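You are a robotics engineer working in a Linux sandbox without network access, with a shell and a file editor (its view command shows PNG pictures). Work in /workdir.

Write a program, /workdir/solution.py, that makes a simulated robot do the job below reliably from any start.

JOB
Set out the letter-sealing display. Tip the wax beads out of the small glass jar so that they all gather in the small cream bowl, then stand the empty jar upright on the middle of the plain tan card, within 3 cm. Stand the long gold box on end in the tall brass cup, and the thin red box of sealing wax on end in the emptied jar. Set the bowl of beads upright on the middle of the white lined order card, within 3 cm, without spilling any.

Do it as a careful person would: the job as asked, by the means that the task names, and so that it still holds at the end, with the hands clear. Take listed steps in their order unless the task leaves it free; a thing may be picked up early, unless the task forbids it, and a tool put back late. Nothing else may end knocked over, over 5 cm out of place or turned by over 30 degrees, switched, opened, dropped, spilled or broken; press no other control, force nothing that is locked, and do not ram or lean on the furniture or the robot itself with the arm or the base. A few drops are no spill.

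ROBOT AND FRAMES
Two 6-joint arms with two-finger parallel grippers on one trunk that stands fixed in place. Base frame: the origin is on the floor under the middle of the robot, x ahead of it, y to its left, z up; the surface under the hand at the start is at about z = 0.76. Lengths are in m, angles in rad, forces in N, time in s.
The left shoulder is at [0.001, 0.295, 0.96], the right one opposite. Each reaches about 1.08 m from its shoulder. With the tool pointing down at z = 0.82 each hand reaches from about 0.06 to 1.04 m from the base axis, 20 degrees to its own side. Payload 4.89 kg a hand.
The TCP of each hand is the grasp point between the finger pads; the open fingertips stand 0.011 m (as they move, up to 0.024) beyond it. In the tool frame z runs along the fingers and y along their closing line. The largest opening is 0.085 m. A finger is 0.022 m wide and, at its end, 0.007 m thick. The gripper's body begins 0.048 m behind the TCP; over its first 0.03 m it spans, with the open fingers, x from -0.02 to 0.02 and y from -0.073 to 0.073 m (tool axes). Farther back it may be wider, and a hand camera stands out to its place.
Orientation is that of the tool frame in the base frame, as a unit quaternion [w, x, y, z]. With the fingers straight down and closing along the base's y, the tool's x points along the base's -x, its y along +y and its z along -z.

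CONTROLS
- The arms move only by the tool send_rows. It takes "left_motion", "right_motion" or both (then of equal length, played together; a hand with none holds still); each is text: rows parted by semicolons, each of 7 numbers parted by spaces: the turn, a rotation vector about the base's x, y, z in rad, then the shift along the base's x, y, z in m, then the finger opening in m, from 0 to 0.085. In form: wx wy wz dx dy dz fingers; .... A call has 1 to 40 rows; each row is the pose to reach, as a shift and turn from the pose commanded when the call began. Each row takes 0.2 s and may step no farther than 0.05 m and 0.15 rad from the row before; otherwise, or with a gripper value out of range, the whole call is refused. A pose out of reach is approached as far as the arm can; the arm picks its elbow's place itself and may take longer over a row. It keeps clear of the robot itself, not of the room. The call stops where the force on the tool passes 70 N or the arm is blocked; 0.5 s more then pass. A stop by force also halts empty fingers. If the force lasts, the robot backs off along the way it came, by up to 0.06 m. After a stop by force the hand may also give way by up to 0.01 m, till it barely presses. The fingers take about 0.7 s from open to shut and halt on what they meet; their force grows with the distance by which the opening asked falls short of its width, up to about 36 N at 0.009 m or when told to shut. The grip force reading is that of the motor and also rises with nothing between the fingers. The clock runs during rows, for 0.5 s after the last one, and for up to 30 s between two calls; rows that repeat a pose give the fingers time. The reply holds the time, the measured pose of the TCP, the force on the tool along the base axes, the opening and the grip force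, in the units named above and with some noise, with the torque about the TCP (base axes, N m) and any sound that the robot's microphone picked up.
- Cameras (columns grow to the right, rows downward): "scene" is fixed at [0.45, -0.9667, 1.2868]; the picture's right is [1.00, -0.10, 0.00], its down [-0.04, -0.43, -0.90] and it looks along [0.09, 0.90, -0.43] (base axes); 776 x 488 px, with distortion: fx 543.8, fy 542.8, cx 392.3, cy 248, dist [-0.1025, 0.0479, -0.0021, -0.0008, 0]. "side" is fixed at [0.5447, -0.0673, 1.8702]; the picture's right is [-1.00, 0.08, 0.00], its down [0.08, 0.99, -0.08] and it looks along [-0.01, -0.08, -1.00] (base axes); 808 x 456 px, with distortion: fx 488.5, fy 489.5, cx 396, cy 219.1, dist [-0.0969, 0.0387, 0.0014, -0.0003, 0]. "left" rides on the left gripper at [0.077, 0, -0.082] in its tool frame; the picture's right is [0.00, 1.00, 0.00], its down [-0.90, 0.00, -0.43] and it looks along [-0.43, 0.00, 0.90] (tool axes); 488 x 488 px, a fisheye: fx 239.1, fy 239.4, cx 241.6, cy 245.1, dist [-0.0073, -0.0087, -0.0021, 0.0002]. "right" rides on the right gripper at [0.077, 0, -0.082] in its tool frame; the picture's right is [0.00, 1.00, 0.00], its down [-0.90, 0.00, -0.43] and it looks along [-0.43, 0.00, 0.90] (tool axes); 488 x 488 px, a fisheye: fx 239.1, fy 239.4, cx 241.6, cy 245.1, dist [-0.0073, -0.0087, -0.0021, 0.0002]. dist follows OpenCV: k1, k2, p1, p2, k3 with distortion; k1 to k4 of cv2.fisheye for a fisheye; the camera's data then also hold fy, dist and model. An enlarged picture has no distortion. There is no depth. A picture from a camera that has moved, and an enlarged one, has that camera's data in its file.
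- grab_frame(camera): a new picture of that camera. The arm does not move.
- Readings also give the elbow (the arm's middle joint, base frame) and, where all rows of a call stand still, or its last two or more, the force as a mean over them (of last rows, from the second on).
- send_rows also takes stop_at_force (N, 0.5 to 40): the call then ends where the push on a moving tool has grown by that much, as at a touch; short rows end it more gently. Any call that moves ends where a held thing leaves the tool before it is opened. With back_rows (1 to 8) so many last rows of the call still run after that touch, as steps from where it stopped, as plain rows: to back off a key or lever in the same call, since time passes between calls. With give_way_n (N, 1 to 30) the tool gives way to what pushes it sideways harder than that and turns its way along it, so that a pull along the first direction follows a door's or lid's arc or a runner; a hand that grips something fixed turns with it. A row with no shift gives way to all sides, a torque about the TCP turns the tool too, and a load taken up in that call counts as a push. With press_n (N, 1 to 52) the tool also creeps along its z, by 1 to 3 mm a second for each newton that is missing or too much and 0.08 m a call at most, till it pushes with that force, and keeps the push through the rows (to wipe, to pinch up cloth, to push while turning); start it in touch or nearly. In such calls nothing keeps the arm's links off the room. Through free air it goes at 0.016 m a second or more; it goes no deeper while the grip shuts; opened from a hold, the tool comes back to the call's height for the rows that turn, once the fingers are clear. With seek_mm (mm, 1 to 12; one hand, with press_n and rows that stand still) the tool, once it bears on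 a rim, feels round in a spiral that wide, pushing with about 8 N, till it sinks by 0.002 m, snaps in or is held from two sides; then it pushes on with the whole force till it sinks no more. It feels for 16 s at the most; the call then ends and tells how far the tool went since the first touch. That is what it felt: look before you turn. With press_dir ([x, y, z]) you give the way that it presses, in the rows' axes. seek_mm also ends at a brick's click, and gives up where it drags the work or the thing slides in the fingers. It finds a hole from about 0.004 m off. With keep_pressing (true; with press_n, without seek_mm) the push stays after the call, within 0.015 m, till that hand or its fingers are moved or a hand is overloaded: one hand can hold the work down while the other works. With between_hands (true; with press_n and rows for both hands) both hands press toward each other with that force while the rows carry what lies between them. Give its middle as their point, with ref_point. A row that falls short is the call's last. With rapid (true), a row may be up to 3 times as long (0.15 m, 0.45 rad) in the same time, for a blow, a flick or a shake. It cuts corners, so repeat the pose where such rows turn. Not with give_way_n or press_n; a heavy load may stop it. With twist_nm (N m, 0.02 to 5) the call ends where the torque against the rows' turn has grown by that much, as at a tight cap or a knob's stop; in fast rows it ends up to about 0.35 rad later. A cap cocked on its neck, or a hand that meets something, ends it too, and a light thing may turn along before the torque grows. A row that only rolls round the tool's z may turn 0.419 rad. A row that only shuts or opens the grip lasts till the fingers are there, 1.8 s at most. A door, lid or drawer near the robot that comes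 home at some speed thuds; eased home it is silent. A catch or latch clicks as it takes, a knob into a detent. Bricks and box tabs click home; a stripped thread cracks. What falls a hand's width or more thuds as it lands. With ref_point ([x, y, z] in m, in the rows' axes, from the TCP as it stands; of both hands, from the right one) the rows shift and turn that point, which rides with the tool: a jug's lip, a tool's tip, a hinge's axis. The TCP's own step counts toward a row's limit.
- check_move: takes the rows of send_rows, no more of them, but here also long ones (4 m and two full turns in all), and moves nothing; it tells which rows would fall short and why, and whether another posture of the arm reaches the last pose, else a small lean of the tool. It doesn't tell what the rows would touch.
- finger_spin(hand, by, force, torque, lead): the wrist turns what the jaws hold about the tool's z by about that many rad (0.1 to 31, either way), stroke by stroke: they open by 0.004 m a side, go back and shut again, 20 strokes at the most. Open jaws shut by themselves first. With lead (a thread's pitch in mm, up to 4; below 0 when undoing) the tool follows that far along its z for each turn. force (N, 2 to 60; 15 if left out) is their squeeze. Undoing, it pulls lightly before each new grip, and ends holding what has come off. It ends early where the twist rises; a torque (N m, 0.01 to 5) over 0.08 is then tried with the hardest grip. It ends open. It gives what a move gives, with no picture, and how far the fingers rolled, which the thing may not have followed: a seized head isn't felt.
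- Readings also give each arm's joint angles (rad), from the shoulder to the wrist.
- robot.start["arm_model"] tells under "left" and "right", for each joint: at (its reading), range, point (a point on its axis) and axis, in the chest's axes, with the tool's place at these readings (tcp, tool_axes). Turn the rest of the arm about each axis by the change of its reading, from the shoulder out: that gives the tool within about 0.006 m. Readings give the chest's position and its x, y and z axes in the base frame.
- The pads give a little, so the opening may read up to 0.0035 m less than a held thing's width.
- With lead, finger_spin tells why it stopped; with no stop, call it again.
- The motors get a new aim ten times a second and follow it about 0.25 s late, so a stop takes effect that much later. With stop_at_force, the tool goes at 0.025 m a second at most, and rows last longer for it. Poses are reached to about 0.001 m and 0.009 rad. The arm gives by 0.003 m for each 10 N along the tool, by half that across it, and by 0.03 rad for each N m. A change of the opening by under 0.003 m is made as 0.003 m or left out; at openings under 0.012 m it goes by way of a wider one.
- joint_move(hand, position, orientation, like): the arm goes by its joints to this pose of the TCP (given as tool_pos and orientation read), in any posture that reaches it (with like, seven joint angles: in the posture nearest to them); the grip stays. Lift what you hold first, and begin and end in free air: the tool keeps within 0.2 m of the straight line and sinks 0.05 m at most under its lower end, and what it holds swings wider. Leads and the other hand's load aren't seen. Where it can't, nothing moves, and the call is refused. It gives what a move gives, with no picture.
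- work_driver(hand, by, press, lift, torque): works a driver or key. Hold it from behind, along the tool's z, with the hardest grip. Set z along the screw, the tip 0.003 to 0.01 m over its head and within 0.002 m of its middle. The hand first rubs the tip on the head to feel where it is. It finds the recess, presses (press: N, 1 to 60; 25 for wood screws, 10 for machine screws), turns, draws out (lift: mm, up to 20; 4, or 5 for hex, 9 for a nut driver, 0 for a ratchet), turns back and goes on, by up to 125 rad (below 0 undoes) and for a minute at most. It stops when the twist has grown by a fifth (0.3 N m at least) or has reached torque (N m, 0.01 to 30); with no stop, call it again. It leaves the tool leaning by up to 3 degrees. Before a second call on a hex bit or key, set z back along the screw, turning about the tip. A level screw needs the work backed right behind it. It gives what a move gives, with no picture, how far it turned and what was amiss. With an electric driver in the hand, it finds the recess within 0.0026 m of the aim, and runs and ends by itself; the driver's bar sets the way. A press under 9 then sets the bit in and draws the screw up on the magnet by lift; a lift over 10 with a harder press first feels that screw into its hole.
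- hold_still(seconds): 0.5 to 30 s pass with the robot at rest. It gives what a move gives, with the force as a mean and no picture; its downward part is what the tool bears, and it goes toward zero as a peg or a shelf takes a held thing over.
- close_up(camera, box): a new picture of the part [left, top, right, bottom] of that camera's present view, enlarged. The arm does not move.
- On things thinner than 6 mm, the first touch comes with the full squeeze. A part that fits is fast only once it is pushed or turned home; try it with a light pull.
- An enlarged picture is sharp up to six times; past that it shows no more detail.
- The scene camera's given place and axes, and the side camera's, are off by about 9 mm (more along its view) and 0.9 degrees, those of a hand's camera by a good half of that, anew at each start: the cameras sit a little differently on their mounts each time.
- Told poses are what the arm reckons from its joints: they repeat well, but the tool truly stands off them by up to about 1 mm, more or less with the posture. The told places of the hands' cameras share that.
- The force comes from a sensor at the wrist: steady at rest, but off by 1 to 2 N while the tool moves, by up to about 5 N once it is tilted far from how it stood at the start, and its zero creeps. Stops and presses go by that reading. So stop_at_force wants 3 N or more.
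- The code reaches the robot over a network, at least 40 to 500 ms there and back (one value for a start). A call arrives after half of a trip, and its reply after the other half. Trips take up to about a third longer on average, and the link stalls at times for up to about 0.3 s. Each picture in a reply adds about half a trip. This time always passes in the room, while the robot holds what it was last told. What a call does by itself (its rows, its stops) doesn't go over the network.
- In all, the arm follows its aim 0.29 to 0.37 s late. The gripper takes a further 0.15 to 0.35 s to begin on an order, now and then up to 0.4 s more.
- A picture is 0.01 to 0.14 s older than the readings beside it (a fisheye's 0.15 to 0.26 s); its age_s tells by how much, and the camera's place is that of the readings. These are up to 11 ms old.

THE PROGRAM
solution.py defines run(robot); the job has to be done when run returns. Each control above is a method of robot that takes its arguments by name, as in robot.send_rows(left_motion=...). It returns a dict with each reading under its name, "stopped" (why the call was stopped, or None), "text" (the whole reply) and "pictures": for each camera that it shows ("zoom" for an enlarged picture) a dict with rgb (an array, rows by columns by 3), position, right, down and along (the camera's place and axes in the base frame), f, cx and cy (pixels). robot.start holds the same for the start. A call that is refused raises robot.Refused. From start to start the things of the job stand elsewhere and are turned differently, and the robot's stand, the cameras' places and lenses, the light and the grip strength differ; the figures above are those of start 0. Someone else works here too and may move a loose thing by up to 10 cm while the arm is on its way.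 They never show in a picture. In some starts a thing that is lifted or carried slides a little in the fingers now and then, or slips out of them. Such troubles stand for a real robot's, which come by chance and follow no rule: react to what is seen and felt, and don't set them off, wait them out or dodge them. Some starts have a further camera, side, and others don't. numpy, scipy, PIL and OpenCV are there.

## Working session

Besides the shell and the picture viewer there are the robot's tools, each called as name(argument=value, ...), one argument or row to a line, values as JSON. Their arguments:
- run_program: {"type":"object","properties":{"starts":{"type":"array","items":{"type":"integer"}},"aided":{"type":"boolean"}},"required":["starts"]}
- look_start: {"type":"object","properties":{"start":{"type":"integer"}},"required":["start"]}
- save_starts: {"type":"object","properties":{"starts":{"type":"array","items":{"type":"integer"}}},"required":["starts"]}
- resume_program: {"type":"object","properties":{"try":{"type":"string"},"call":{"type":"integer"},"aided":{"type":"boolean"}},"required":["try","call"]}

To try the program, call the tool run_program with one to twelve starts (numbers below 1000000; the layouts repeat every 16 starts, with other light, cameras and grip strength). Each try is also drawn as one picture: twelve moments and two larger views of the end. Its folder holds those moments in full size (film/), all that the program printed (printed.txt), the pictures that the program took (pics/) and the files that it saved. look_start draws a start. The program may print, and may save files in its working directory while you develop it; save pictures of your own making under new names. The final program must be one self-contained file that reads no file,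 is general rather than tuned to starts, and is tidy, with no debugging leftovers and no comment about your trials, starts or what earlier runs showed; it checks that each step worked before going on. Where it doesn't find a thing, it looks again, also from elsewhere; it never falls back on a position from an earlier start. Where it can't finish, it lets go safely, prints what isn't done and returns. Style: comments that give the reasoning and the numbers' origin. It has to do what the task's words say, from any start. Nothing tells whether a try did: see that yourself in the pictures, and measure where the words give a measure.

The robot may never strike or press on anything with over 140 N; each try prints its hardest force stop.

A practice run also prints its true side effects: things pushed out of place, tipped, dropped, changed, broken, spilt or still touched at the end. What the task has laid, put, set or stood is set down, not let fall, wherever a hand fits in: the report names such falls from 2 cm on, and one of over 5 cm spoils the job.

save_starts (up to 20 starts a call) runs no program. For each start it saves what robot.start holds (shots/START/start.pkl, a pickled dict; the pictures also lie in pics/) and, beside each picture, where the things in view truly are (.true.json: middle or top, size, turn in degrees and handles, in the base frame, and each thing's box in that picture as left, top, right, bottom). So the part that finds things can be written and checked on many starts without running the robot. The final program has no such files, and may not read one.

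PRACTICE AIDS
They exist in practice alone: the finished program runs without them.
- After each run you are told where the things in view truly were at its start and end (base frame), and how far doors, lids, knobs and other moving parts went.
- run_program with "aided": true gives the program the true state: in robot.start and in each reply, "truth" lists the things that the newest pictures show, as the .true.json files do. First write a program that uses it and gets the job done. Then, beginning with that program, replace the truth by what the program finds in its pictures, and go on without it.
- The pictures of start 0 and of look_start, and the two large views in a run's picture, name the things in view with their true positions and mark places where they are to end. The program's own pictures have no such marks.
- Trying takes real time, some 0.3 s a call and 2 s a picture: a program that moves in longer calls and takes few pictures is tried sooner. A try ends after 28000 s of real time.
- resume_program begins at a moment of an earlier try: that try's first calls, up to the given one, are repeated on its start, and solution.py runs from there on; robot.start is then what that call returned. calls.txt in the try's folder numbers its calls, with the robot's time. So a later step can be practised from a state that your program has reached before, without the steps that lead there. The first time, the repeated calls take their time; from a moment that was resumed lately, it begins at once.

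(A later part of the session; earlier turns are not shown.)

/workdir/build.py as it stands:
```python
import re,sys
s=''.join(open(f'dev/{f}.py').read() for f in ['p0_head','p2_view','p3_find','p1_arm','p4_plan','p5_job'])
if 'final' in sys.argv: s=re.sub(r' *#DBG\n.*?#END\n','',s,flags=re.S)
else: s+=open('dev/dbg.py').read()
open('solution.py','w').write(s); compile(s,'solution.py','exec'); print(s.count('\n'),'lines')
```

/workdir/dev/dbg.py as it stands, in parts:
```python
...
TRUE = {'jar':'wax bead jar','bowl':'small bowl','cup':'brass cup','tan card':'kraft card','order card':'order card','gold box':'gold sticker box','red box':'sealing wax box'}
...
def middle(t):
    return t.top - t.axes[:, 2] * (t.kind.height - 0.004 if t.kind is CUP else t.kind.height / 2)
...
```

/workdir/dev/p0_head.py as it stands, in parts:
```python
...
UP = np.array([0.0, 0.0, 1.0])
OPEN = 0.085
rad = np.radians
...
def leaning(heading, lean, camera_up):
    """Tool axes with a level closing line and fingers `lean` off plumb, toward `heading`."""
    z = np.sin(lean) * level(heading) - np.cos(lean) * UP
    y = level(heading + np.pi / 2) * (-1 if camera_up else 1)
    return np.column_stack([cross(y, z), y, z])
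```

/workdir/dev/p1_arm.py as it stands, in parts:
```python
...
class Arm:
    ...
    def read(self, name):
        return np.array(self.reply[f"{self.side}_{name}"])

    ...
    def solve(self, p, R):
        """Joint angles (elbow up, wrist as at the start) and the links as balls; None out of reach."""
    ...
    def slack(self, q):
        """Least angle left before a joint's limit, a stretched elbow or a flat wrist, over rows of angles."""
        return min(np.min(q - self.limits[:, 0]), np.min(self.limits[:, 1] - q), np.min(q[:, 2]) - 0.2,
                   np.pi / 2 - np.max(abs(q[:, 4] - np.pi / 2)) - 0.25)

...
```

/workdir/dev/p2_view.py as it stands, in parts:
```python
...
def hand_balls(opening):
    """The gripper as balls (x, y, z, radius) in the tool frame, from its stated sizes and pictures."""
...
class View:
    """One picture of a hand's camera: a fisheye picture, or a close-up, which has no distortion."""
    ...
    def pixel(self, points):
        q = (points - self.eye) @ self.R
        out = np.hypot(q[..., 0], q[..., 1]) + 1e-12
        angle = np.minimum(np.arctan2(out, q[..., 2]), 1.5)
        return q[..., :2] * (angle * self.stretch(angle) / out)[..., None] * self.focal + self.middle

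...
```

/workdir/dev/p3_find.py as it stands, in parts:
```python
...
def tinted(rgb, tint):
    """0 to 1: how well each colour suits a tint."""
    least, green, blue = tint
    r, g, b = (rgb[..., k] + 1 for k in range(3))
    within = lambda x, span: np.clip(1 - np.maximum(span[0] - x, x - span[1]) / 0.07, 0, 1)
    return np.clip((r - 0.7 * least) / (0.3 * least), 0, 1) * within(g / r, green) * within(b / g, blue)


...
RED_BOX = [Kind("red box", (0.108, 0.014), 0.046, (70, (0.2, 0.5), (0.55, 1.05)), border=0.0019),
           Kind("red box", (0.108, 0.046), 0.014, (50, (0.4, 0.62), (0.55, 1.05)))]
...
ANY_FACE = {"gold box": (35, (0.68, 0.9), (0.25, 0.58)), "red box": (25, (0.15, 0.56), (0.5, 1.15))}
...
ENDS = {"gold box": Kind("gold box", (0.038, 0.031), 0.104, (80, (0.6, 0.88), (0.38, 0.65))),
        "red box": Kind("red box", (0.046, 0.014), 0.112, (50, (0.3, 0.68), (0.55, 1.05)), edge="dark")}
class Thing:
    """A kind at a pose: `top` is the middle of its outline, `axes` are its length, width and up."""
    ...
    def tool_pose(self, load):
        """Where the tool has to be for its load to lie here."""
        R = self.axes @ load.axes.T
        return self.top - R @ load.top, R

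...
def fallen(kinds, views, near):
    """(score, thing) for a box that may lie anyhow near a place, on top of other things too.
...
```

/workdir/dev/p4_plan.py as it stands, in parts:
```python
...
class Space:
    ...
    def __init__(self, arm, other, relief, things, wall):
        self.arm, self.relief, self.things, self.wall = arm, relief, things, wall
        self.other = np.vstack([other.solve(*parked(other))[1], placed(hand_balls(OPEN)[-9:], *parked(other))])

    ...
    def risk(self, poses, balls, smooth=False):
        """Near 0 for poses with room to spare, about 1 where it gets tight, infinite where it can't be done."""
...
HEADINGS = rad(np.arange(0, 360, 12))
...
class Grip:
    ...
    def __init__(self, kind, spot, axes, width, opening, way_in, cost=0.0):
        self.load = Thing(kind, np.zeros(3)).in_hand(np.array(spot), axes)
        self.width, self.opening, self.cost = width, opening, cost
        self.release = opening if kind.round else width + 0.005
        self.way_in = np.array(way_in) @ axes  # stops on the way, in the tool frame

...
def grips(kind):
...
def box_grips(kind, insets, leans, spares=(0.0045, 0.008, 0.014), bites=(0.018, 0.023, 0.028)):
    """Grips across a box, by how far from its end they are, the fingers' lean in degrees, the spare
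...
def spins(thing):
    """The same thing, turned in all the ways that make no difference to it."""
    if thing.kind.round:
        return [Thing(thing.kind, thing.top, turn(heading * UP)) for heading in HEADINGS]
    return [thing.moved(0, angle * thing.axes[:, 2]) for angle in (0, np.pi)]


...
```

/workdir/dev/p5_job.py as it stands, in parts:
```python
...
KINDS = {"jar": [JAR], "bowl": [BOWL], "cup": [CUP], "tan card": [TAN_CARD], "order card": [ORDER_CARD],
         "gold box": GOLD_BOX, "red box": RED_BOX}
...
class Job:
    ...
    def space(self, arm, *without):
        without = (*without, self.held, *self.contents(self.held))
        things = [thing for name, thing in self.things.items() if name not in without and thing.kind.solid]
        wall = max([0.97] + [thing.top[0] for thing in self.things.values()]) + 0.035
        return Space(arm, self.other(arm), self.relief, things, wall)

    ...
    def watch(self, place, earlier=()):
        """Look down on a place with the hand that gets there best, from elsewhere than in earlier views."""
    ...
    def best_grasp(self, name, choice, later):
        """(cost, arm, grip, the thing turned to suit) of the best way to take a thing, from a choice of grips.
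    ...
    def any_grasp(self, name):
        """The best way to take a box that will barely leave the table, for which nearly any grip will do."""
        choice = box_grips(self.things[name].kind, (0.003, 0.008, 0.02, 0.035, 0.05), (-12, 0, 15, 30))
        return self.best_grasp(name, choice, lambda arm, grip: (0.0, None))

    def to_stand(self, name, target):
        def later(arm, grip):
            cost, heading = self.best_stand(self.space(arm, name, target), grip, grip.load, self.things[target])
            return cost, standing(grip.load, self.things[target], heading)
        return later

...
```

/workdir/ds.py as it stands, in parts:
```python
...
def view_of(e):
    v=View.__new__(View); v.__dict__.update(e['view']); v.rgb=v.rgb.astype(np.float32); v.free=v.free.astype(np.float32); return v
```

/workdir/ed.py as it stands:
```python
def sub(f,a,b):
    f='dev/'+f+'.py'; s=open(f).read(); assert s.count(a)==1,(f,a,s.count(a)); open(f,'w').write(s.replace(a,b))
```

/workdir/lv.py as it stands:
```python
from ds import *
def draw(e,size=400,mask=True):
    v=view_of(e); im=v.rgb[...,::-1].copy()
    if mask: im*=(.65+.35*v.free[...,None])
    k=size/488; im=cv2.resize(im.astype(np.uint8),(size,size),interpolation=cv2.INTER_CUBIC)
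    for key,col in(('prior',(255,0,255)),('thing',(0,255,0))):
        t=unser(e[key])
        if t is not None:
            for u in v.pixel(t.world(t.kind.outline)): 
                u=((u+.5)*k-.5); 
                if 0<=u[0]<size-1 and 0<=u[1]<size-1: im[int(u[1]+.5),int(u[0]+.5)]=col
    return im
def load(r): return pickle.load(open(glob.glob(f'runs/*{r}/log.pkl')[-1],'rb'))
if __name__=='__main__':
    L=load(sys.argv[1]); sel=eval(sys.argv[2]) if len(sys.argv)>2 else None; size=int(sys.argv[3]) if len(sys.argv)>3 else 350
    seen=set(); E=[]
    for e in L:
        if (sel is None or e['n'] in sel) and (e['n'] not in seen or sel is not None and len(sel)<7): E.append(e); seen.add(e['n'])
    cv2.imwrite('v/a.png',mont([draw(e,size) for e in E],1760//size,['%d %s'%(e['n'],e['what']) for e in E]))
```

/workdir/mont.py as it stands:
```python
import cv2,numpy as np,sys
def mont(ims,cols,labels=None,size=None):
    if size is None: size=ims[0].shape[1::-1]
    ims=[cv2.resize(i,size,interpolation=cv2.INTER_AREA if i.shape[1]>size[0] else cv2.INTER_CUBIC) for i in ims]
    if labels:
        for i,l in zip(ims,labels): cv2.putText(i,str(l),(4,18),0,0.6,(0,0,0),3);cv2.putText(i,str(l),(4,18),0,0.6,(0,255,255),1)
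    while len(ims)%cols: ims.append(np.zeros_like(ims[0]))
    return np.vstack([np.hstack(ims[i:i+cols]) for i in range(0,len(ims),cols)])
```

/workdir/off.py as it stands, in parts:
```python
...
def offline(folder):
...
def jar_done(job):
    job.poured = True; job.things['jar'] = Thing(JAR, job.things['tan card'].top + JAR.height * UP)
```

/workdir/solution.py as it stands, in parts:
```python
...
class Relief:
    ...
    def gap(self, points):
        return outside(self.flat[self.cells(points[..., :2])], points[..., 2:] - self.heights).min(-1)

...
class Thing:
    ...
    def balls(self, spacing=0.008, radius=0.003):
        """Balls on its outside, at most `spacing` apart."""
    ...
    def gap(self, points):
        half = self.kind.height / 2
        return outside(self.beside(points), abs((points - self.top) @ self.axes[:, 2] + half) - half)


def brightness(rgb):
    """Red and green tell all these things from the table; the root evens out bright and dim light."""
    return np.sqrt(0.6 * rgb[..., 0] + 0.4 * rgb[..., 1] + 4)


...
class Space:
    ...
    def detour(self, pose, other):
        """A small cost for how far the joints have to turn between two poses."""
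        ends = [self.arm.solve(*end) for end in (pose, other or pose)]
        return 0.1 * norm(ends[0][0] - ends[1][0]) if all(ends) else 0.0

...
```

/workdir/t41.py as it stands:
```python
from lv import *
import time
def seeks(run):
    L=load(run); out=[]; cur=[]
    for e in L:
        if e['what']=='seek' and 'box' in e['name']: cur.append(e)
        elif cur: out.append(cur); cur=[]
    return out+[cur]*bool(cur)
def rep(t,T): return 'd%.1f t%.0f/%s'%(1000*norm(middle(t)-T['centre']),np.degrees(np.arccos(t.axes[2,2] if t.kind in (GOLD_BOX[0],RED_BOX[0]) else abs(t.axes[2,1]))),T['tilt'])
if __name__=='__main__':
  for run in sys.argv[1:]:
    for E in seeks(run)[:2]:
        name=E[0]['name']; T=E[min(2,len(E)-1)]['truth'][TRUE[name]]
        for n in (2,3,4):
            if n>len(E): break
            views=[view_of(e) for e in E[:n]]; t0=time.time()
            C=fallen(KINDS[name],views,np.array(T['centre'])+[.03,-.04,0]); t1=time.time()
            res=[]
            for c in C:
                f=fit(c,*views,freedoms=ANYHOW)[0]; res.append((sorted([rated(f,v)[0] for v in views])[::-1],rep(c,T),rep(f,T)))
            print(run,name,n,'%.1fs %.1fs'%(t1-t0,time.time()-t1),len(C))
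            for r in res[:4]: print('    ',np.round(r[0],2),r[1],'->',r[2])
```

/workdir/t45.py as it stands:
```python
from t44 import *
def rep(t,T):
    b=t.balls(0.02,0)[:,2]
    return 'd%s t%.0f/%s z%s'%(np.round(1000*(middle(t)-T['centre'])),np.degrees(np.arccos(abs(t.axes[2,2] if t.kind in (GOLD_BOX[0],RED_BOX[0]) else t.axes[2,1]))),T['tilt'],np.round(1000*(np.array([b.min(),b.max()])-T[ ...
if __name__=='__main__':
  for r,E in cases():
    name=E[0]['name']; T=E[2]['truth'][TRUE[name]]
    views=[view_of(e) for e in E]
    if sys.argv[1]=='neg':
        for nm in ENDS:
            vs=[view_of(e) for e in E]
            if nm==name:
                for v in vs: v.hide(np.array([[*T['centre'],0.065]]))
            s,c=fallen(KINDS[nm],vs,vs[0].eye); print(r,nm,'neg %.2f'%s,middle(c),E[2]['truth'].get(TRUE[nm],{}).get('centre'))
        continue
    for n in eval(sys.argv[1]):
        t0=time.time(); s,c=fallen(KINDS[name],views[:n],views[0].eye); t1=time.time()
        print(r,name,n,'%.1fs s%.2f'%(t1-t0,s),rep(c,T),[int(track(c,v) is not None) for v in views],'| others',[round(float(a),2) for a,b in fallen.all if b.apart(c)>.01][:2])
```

```bash
cd /workdir && cat t44.py ds.py off.py | head -90
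```

```text
from t41 import *
def cases():
    out=[]
    for run in sorted(glob.glob('runs/030_*'))+['runs/029_start177']:
        for k,E in enumerate(seeks(run[5:])):
            if len(E)>=6: out.append((run[-3:],E[:6])); break
    return out
if __name__=='__main__':
    K={'red box':Kind('r',(1,1),1,(25,(0.15,0.56),(0.5,1.15))),'gold box':Kind('g',(1,1),1,(35,(0.68,0.9),(0.25,0.58)))}
    ims=[];lab=[]
    for r,E in cases():
        name=E[0]['name']; T=E[2]['truth'][TRUE[name]]
        for e in (E[0],E[3]):
            v=view_of(e); u=v.pixel(np.array(T['centre'])).astype(int).clip(90,398)
            c=lambda im: cv2.resize(im[u[1]-90:u[1]+90,u[0]-90:u[0]+90].astype(np.uint8),(200,200))
            t=K[name].tinted(cv2.GaussianBlur(v.rgb,(0,0),1))
            ims+=[c(v.rgb[...,::-1]),c(np.dstack([t*255*v.free]*3))]; lab+=[r,'']
    cv2.imwrite('v/a.png',mont(ims,8,lab))
import pickle,glob,os,time,sys
for f in ['p0_head','p2_view','p3_find','p1_arm','p4_plan','p5_job','dbg']: exec(compile(open(f'dev/{f}.py').read(),f,'exec'))
from mont import mont
def say(*a): pass
FS=sorted(glob.glob('runs/00[45]*/survey.pkl'))
def cam_in_tool(st,side):
    c,R=camera_pose(st['pictures'][side]); T=Rotation.from_quat(np.roll(st[side+'_orientation'],-1)).as_matrix()
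    return T.T@(c-st[side+'_tool_pos']),T.T@R
def get(f):
    d=pickle.load(open(f,'rb')); vs=[]; c=f.replace('survey.pkl','mounts.pkl')
    ms=pickle.load(open(c,'rb')) if os.path.exists(c) else {}
    for side in('right','left'):
        v=[View(p,cam_in_tool(d['start'],side),ms.get(side,np.zeros(6)),OPEN) for p in d[side]]
        if side not in ms: ms[side]=calibrate(v)
        vs+=v
    pickle.dump(ms,open(c,'wb'))
    return vs,d['truth']
ALLK=[JAR,BOWL,CUP,TAN_CARD,ORDER_CARD]+GOLD_BOX+RED_BOX
def unser(t):
    if t is None: return None
    k=[k for k in ALLK if k.name==t[0] and k.size==t[1]] or [k for k in ALLK if k.name==t[0]]
    return Thing(k[0],t[3],t[4])
class Fake:
    def __init__(s,start): s.start=start
def job_of(f):
    c=f.replace('survey.pkl','job2.pkl'); d=pickle.load(open(f,'rb')); j=Job(Fake(d['start'])); j.poured=False
    if not os.path.exists(c):
        vs=get(f)[0]; th={n:find(k,vs)[1] for n,k in KINDS.items()}; r=Relief.__new__(Relief)
        pickle.dump(({n:ser(t) for n,t in th.items()},r.sweep(vs)),open(c,'wb'))
    th,(layer,sure)=pickle.load(open(c,'rb')); j.relief=Relief.__new__(Relief); j.relief.layer,j.relief.sure=layer,sure
    j.things={n:unser(t) for n,t in th.items()}; j.relief.leave_out(j.things.values())
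    return j
def view_of(e):
    v=View.__new__(View); v.__dict__.update(e['view']); v.rgb=v.rgb.astype(np.float32); v.free=v.free.astype(np.float32); return v
# offline job from a run's survey pictures
import os; os.environ['OMP_NUM_THREADS']='1'
import sys, json, glob, pickle
src=''.join(open(f'/workdir/dev/{f}.py').read() for f in ['p0_head','p2_view','p3_find','p1_arm','p4_plan','p5_job'])
exec(src)
def note(*a,**k): pass
np.set_printoptions(precision=4, suppress=True, linewidth=170)
class Fk:
    Refused=Exception
    def __init__(s,st): s.start=st
def offline(folder):
    st = pickle.load(open('/workdir/shots/%d/start.pkl' % (int(folder.split('start')[1]) % 16), 'rb'))
    job = Job(Fk(st)); views = []
    for arm in job.arms:
        own = []
        for f in sorted(glob.glob('/workdir/runs/%s/pics/*_%s.json' % (folder, arm.side)))[1:10]:
            pic = json.load(open(f)); pic['rgb'] = cv2.imread(f[:-4] + 'png')[..., ::-1]
            own.append(View(pic, arm.camera, np.zeros(6), OPEN))
        arm.mount = calibrate(own); views += own
    job.take_in(views); job.views=views
    return job
def jar_done(job):
    job.poured = True; job.things['jar'] = Thing(JAR, job.things['tan card'].top + JAR.height * UP)
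```

```bash
cd /workdir && cat t41.py | head -30; cat > t49.py <<'E'
from t45 import *
ims=[];lab=[]
for run in ['031_start186','031_start189','031_start187','031_start188']:
    L=load(run); first={'186':273,'189':280,'187':173,'188':218}[run[-3:]]
    E=[e for e in L if e['what']=='seek' and e['n']>=first][:6]
    name=E[0]['name']; T=E[2]['truth'][TRUE[name]]
    views=[view_of(e) for e in E]
    s,c=fallen(KINDS[name],views,views[0].eye); print(run,'%.2f'%s,rep(c,T),[(round(float(a),2),np.round(1000*(middle(b)-T['centre']))) for a,b in fallen.all[:4]])
    for v in views[:2]+views[3:5]:
        u=v.pixel(np.array(T['centre'])).astype(int).clip(70,418)
        cc=lambda im: cv2.resize(im[u[1]-70:u[1]+70,u[0]-70:u[0]+70].astype(np.uint8),(210,210))
        t=tinted(cv2.GaussianBlur(v.rgb,(0,0),1),ANY_FACE[name])
        ims+=[cc(v.rgb[...,::-1]),cc(np.dstack([t*255*v.free]*3))]; lab+=[run[-3:],'']
cv2.imwrite('v/a.png',mont(ims,8,lab))
E
OMP_NUM_THREADS=1 python t49.py
```

```text
from lv import *
import time
def seeks(run):
    L=load(run); out=[]; cur=[]
    for e in L:
        if e['what']=='seek' and 'box' in e['name']: cur.append(e)
        elif cur: out.append(cur); cur=[]
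    return out+[cur]*bool(cur)
def rep(t,T): return 'd%.1f t%.0f/%s'%(1000*norm(middle(t)-T['centre']),np.degrees(np.arccos(t.axes[2,2] if t.kind in (GOLD_BOX[0],RED_BOX[0]) else abs(t.axes[2,1]))),T['tilt'])
if __name__=='__main__':
  for run in sys.argv[1:]:
    for E in seeks(run)[:2]:
        name=E[0]['name']; T=E[min(2,len(E)-1)]['truth'][TRUE[name]]
        for n in (2,3,4):
            if n>len(E): break
            views=[view_of(e) for e in E[:n]]; t0=time.time()
            C=fallen(KINDS[name],views,np.array(T['centre'])+[.03,-.04,0]); t1=time.time()
            res=[]
            for c in C:
                f=fit(c,*views,freedoms=ANYHOW)[0]; res.append((sorted([rated(f,v)[0] for v in views])[::-1],rep(c,T),rep(f,T)))
            print(run,name,n,'%.1fs %.1fs'%(t1-t0,time.time()-t1),len(C))
            for r in res[:4]: print('    ',np.round(r[0],2),r[1],'->',r[2])
031_start186 0.33 d[-135. -139.    8.] t88/179 z[-12.  29.] [(0.33, array([-135., -139.,    8.])), (0.23, array([-1., -4., -1.])), (0.23, array([-1., -4., -1.])), (0.23, array([-1., -4., -1.]))]
031_start189 0.17 d[ -45. -312.   17.] t41/65 z[17. 17.] [(0.17, array([ -45., -312.,   17.])), (0.17, array([ -51., -287.,   11.])), (0.15, array([ -36., -294.,   28.])), (0.14, array([ -70., -317.,   40.]))]
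031_start187 0.87 d[-0. -2. -0.] t41/40 z[-1. -1.] [(0.87, array([-0., -2., -0.])), (0.87, array([-0., -2., -0.])), (0.87, array([-0., -2., -0.])), (0.87, array([-0., -2., -0.]))]
031_start188 0.98 d[0. 0. 2.] t1/0 z[0. 2.] [(0.98, array([0., 0., 2.])), (0.98, array([0., 0., 2.])), (0.98, array([-0.,  0.,  2.])), (0.98, array([0., 0., 2.]))]
```

View /workdir/v/a.png

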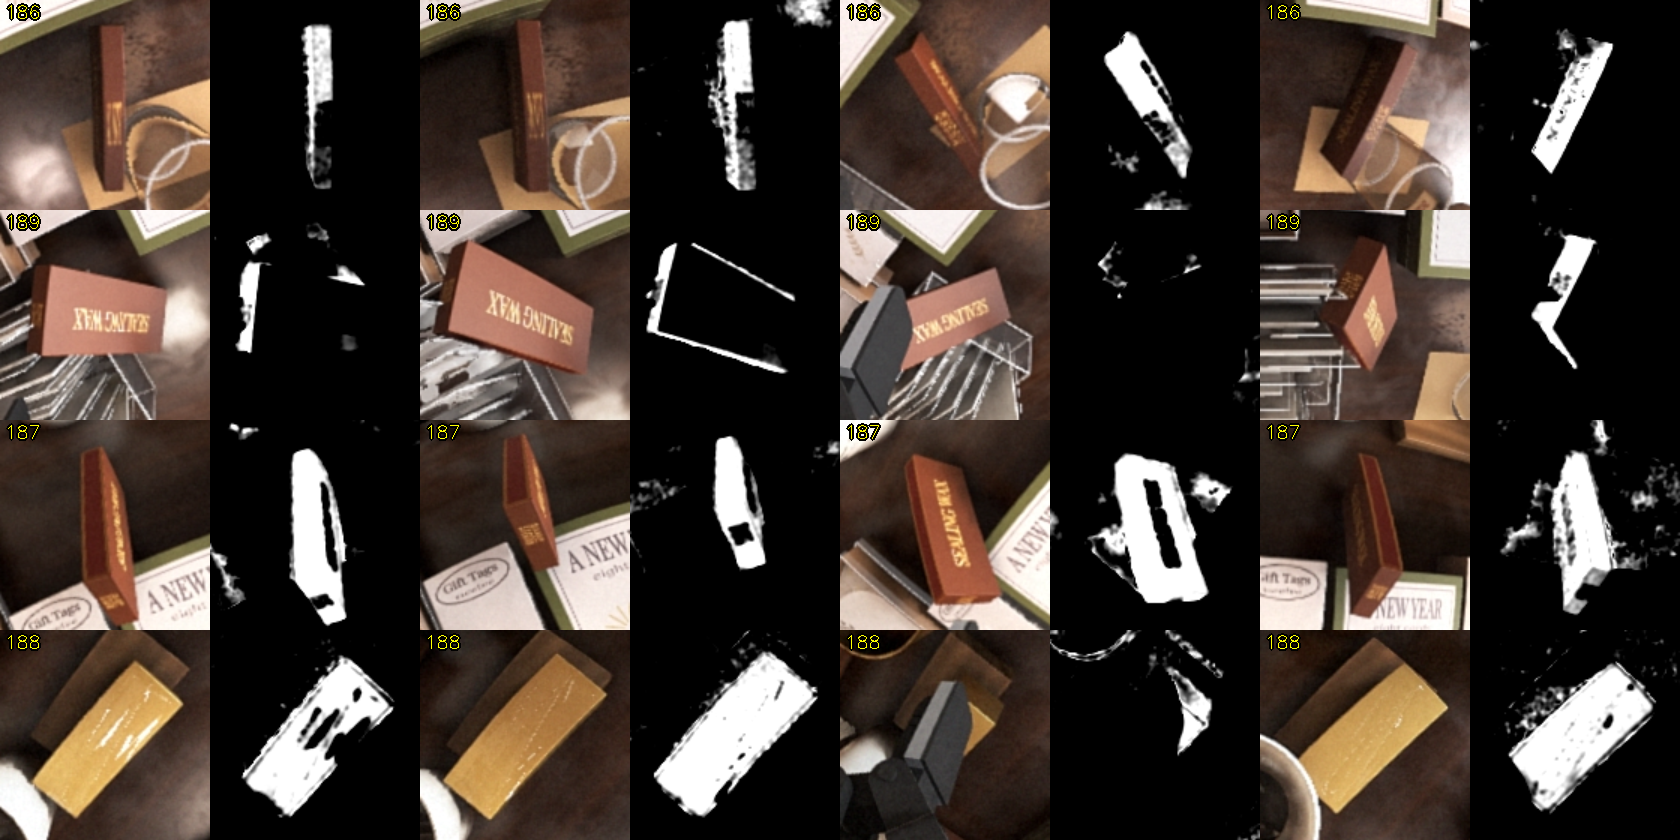

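```bash
cd /workdir && python - <<'E'
from ed import sub
sub('p5_job','''            for heading, lean, back, rise in product(HEADINGS[::2], rad([0, 15, 30]), (0, 0.07, 0.14), (0, 0.05, 0.1)):
                R = leaning(heading, lean, True)
''','''            for heading, (lean, back), rise in product(HEADINGS[::2], STANCES, (0, 0.05, 0.1)):
                R = leaning(heading, rad(lean), True)
''')
sub('p5_job','cost = 5 * back + 3 * rise + lean + norm','cost = 5 * back + 3 * rise + rad(lean) + norm')
sub('p5_job','''((0.50, -0.36, 1.12), 110, 25, True)]
''','''((0.50, -0.36, 1.12), 110, 25, True)]
# How far the hand may lean (degrees) and stand back (m) for a place to show within 35 degrees of its
# camera's axis, which is 25 degrees off the fingers'.
STANCES = [(0, 0), (15, 0), (30, 0), (15, 0.07), (30, 0.07), (30, 0.14)]
''')
sub('p5_job','''        views = []
        for _ in range(3):
            views.append(self.watch(self.things[vessel].top, views))
            missing = self.missing(views[-1], vessel, other)
            if missing is None:
                return
        self.boxed.discard(missing)
        self.lost.add(missing)
''','''        views, missing = [], []
        for _ in range(3):
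            views.append(self.watch(self.things[vessel].top, views))
            missing.append(self.missing(views[-1], vessel, other))
            if missing[-1] is None:
                return
        gone = other if other in missing else vessel
        self.boxed.discard(gone)
        self.lost.add(gone)
''')
sub('p4_plan','''        self.way_in = np.array(way_in) @ axes  # stops on the way, in the tool frame

    def poses(self, thing):
        p, R = thing.tool_pose(self.load)
        return [(p + R @ stop, R) for stop in self.way_in]
''','''        self.way_in = np.array(way_in) @ axes  # stops on the way to a vessel, in the tool frame

    def poses(self, thing):
        """The stops on the way in. A box may lean on something: come down as plumb as its sides allow."""
        p, R = thing.tool_pose(self.load)
        if thing.kind.round:
            return [(p + R @ stop, R) for stop in self.way_in]
        return [(p + rise * (UP - R[2, 1] * R[:, 1]), R) for rise in (0.1, 0.045, 0)]
''')
sub('p4_plan','''    def __init__(self, kind, spot, axes, width, opening, way_in, cost=0.0):''','''    def __init__(self, kind, spot, axes, width, opening, cost, way_in=UP):''')
E
grep -n "Grip(" -A1 dev/p4_plan.py
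```

```text
150:        return [Grip(kind, (-0.005, 0, -0.033), leaning(0, rad(lean), True), 0.064, OPEN,
151-                     [(-0.05, 0, 0.09), (-0.025, 0, 0.05), (0, 0, 0)], cost) for lean, cost in ((60, 0), (52, 0.3))]
--
156:        return [Grip(kind, (0.053, 0, -0.001), slope @ leaning(side, 0, False), 0.005, 0.022,
157-                     [(0.0125, 0, 0.1), (0.0085, 0, 0.0375), (0, 0, 0)]) for side in (np.pi / 2, -np.pi / 2)]
--
171:        found.append(Grip(kind, (inset - length / 2, 0, over), leaning(0, lean, True), width, width + spare,
172-                          [(0, 0, 0.1), (0, 0, 0.045), (0, 0, 0)], cost))
```

```bash
cd /workdir && python - <<'E'
from ed import sub
sub('p4_plan','opening, cost, way_in=UP):','opening, cost, way_in=()):')
sub('p4_plan','self.way_in = np.array(way_in) @ axes  #','self.way_in = [stop @ axes for stop in way_in]  #')
sub('p4_plan','''0.064, OPEN,
                     [(-0.05, 0, 0.09), (-0.025, 0, 0.05), (0, 0, 0)], cost) for lean, cost in ((60, 0), (52, 0.3))]''','''0.064, OPEN, cost,
                     [(-0.05, 0, 0.09), (-0.025, 0, 0.05), (0, 0, 0)]) for lean, cost in ((60, 0), (52, 0.3))]''')
sub('p4_plan','0.005, 0.022,\n','0.005, 0.022, 0,\n')
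sub('p4_plan','''width, width + spare,
                          [(0, 0, 0.1), (0, 0, 0.045), (0, 0, 0)], cost))''','''width, width + spare, cost))''')
E
cat > t50.py <<'E'
from off import *
job=offline('031_start187'); jar_done(job)
job.boxed.add('gold box'); job.things['gold box']=Thing(ENDS['gold box'],job.things['cup'].top+0.005*UP)
L=pickle.load(open('runs/031_start187/log.pkl','rb'))
def view_of(e):
    v=View.__new__(View); v.__dict__.update(e['view']); v.rgb=v.rgb.astype(np.float32); v.free=v.free.astype(np.float32); return v
E=[e for e in L if e['what']=='seek' and e['n']>=173][:6]
s,c=fallen(RED_BOX,[view_of(e) for e in E],np.array([.75,.1,.8])); job.things['red box']=c
for g in (job.best_grasp('red box',grips(c.kind),job.to_stand('red box','jar')), job.any_grasp('red box')):
    print(g[0], g[1] and (g[1].side, g[2].poses(g[3])[-1]))
E
python t50.py; awk 'length>120{print FILENAME": "FNR": "length}' dev/p*.py
```

```text
inf None
inf None
dev/p2_view.py: 195: 122
dev/p3_find.py: 192: 121
dev/p3_find.py: 428: 126
dev/p5_job.py: 196: 179
dev/p5_job.py: 244: 134
dev/p5_job.py: 463: 121
```

```bash
cd /workdir && cat >> t50.py <<'E'
print(c.top,c.axes)
choice = box_grips(c.kind, (0.003, 0.02,0.05), (-12, 0, 15, 30,45),[0.008],[0.018])
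for arm in job.arms[:1]:
    sp=job.space(arm,'red box')
    for g in choice:
        for k,t in enumerate(spins(c)):
            sp.last=None; r=sp.risk(g.poses(t),hand_balls(g.opening)); p,R=g.poses(t)[-1]
            print(k,p,R[:,2],r, sp.last and (round(sp.last[0],2), sp.last[1].argmin(), round(sp.last[1].min(),4)))
E
python t50.py | cut -c1-130
```

```text
inf None
inf None
[0.7938 0.1097 0.829 ] [[ 0.7479  0.1186  0.6531]
 [-0.2088  0.976   0.0619]
 [-0.6301 -0.1826  0.7547]]
0 [0.761  0.1208 0.8674] [-0.7943 -0.0172 -0.6072] inf None
1 [0.8373 0.0995 0.8031] [-0.4833 -0.104  -0.8692] inf None
0 [0.7599 0.1207 0.8661] [-0.6531 -0.0619 -0.7547] inf None
1 [0.8362 0.0994 0.8018] [-0.6531 -0.0619 -0.7547] inf None
0 [0.7612 0.1208 0.8676] [-0.4373 -0.1138 -0.8921] inf None
1 [0.8375 0.0995 0.8033] [-0.8244 -0.0058 -0.5659] inf None
0 [0.7613 0.1208 0.8677] [-0.1916 -0.158  -0.9687] inf None
1 [0.8376 0.0996 0.8035] [-0.9396  0.0508 -0.3386] inf None
0 [0.7603 0.1207 0.8665] [ 0.0671 -0.1914 -0.9792] inf None
1 [0.8366 0.0995 0.8022] [-0.9907  0.1038 -0.0881] inf None
0 [0.7737 0.1173 0.8567] [-0.7943 -0.0172 -0.6072] inf None
1 [0.8246 0.1031 0.8138] [-0.4833 -0.104  -0.8692] inf None
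0 [0.7726 0.1172 0.8553] [-0.6531 -0.0619 -0.7547] inf None
1 [0.8235 0.103  0.8125] [-0.6531 -0.0619 -0.7547] inf None
0 [0.7739 0.1173 0.8569] [-0.4373 -0.1138 -0.8921] inf None
1 [0.8248 0.1031 0.814 ] [-0.8244 -0.0058 -0.5659] inf None
0 [0.7741 0.1173 0.857 ] [-0.1916 -0.158  -0.9687] inf None
1 [0.8249 0.1031 0.8142] [-0.9396  0.0508 -0.3386] inf None
0 [0.773  0.1172 0.8558] [ 0.0671 -0.1914 -0.9792] inf None
1 [0.8239 0.103  0.813 ] [-0.9907  0.1038 -0.0881] inf None
0 [0.7962 0.111  0.8378] [-0.7943 -0.0172 -0.6072] inf None
1 [0.8022 0.1093 0.8327] [-0.4833 -0.104  -0.8692] inf None
0 [0.795  0.1109 0.8364] [-0.6531 -0.0619 -0.7547] inf None
1 [0.801  0.1092 0.8314] [-0.6531 -0.0619 -0.7547] inf None
0 [0.7964 0.111  0.838 ] [-0.4373 -0.1138 -0.8921] inf None
1 [0.8023 0.1094 0.8329] [-0.8244 -0.0058 -0.5659] inf None
0 [0.7965 0.111  0.8381] [-0.1916 -0.158  -0.9687] inf None
1 [0.8025 0.1094 0.8331] [-0.9396  0.0508 -0.3386] inf None
0 [0.7954 0.1109 0.8369] [ 0.0671 -0.1914 -0.9792] inf None
1 [0.8014 0.1093 0.8319] [-0.9907  0.1038 -0.0881] inf None
```

```bash
cd /workdir && python - <<'E'
s=open('t50.py').read().replace('job.arms[:1]','job.arms').replace("(0.003, 0.02,0.05)","[0.003]").replace("print(k,p,R[:,2],r,","print(k,p,R[:,2],r,[(a:=arm.solve(*q)) and (round(arm.slack(a[0][None]),2)) for q in g.poses(t)],a and a[0],")
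open('t50.py','w').write(s+"print(arm.limits)\n")
E
python t50.py | cut -c1-230
```

```text
inf None
inf None
[0.7938 0.1097 0.829 ] [[ 0.7479  0.1186  0.6531]
 [-0.2088  0.976   0.0619]
 [-0.6301 -0.1826  0.7547]]
0 [0.761  0.1208 0.8674] [-0.7943 -0.0172 -0.6072] inf [None, None, None] None None
1 [0.8373 0.0995 0.8031] [-0.4833 -0.104  -0.8692] inf [None, None, None] None None
0 [0.7599 0.1207 0.8661] [-0.6531 -0.0619 -0.7547] inf [None, None, None] None None
1 [0.8362 0.0994 0.8018] [-0.6531 -0.0619 -0.7547] inf [None, None, None] None None
0 [0.7612 0.1208 0.8676] [-0.4373 -0.1138 -0.8921] inf [None, None, None] None None
1 [0.8375 0.0995 0.8033] [-0.8244 -0.0058 -0.5659] inf [None, None, None] None None
0 [0.7613 0.1208 0.8677] [-0.1916 -0.158  -0.9687] inf [None, None, None] None None
1 [0.8376 0.0996 0.8035] [-0.9396  0.0508 -0.3386] inf [None, None, None] None None
0 [0.7603 0.1207 0.8665] [ 0.0671 -0.1914 -0.9792] inf [None, None, np.float64(0.14)] [ 0.5599  1.223   0.3395  1.5167  1.7699 -2.4646] None
1 [0.8366 0.0995 0.8022] [-0.9907  0.1038 -0.0881] inf [None, None, None] None None
0 [0.761  0.1208 0.8674] [-0.7943 -0.0172 -0.6072] inf [None, None, None] None None
1 [0.8373 0.0995 0.8031] [-0.4833 -0.104  -0.8692] inf [None, None, None] None None
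0 [0.7599 0.1207 0.8661] [-0.6531 -0.0619 -0.7547] inf [None, None, None] None None
1 [0.8362 0.0994 0.8018] [-0.6531 -0.0619 -0.7547] inf [None, None, None] None None
0 [0.7612 0.1208 0.8676] [-0.4373 -0.1138 -0.8921] inf [np.float64(-0.03), np.float64(-0.04), np.float64(-0.05)] [0.1667 1.0211 0.6942 1.2824 1.3849 3.1058] None
1 [0.8375 0.0995 0.8033] [-0.8244 -0.0058 -0.5659] inf [None, None, None] None None
0 [0.7613 0.1208 0.8677] [-0.1916 -0.158  -0.9687] inf [np.float64(-0.08), np.float64(-0.08), np.float64(-0.07)] [ 0.1658  0.8247  1.0829  1.741   1.3822 -3.1284] None
1 [0.8376 0.0996 0.8035] [-0.9396  0.0508 -0.3386] inf [None, None, None] None None
0 [0.7603 0.1207 0.8665] [ 0.0671 -0.1914 -0.9792] inf [np.float64(-0.05), np.float64(-0.03), np.float64(-0.02)] [ 0.1695  0.7036  1.3745  2.1782  1.3925 -3.0758] None
1 [0.8366 0.0995 0.8022] [-0.9907  0.1038 -0.0881] inf [None, None, None] None None
[[-2.9671  2.9671]
 [-1.6581  1.9548]
 [ 0.0349  2.8623]
 [-1.1519  4.7648]
 [-2.9671  2.9671]
 [-3.0543  3.0543]]
```

```bash
cd /workdir && python - <<'E'
from ed import sub
sub('p2_view','''        shifts = list(product(range(-3, 4), repeat=2))
        sure = sure & (sum(np.roll(sure, s, (0, 1)) & (abs(np.roll(layer, s, (0, 1)) - layer) <= 1) for s in shifts) >= 7)
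''','''        shifts = list(product(range(-3, 4), repeat=2))
        alike = sum(np.roll(sure, s, (0, 1)) & (abs(np.roll(layer, s, (0, 1)) - layer) <= 1) for s in shifts)
        sure = sure & (alike >= 7)
''')
sub('p3_find','''    rgb = cv2.GaussianBlur(np.dstack([brightness(rgb), np.sqrt(rgb + 4)]), (0, 0), sigmaX=0.5 * width / step, sigmaY=0.5)
''','''    rgb = np.dstack([brightness(rgb), np.sqrt(rgb + 4)])
    rgb = cv2.GaussianBlur(rgb, (0, 0), sigmaX=0.5 * width / step, sigmaY=0.5)
''')
sub('p5_job','''            options.append((space.risk(poses, balls) + space.detour(poses[0], near) + 40 * hang + (hang / 0.016) ** 4, heading, hang))
''','''            cost = space.risk(poses, balls) + space.detour(poses[0], near) + 40 * hang + (hang / 0.016) ** 4
            options.append((cost, heading, hang))
''')
sub('p5_job','''            if other not in self.boxed and self.things[name].gap(self.things[other].balls(0.01, 0)[:, :3]).min() < 0.019:
''','''            between = self.things[name].gap(self.things[other].balls(0.01, 0)[:, :3]).min()
            if other not in self.boxed and between < 0.019:
''')
E
cp -r dev bak/10; python build.py final; awk 'length>120{print FILENAME": "FNR": "length}' solution.py; python build.py; tail -5 solution.py
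```

```text
1689 lines
1819 lines
_run = run
def run(robot):
    try: _run(Spy(robot))
    finally:
        say('end'); pickle.dump(LOG, open('log.pkl', 'wb'))
```

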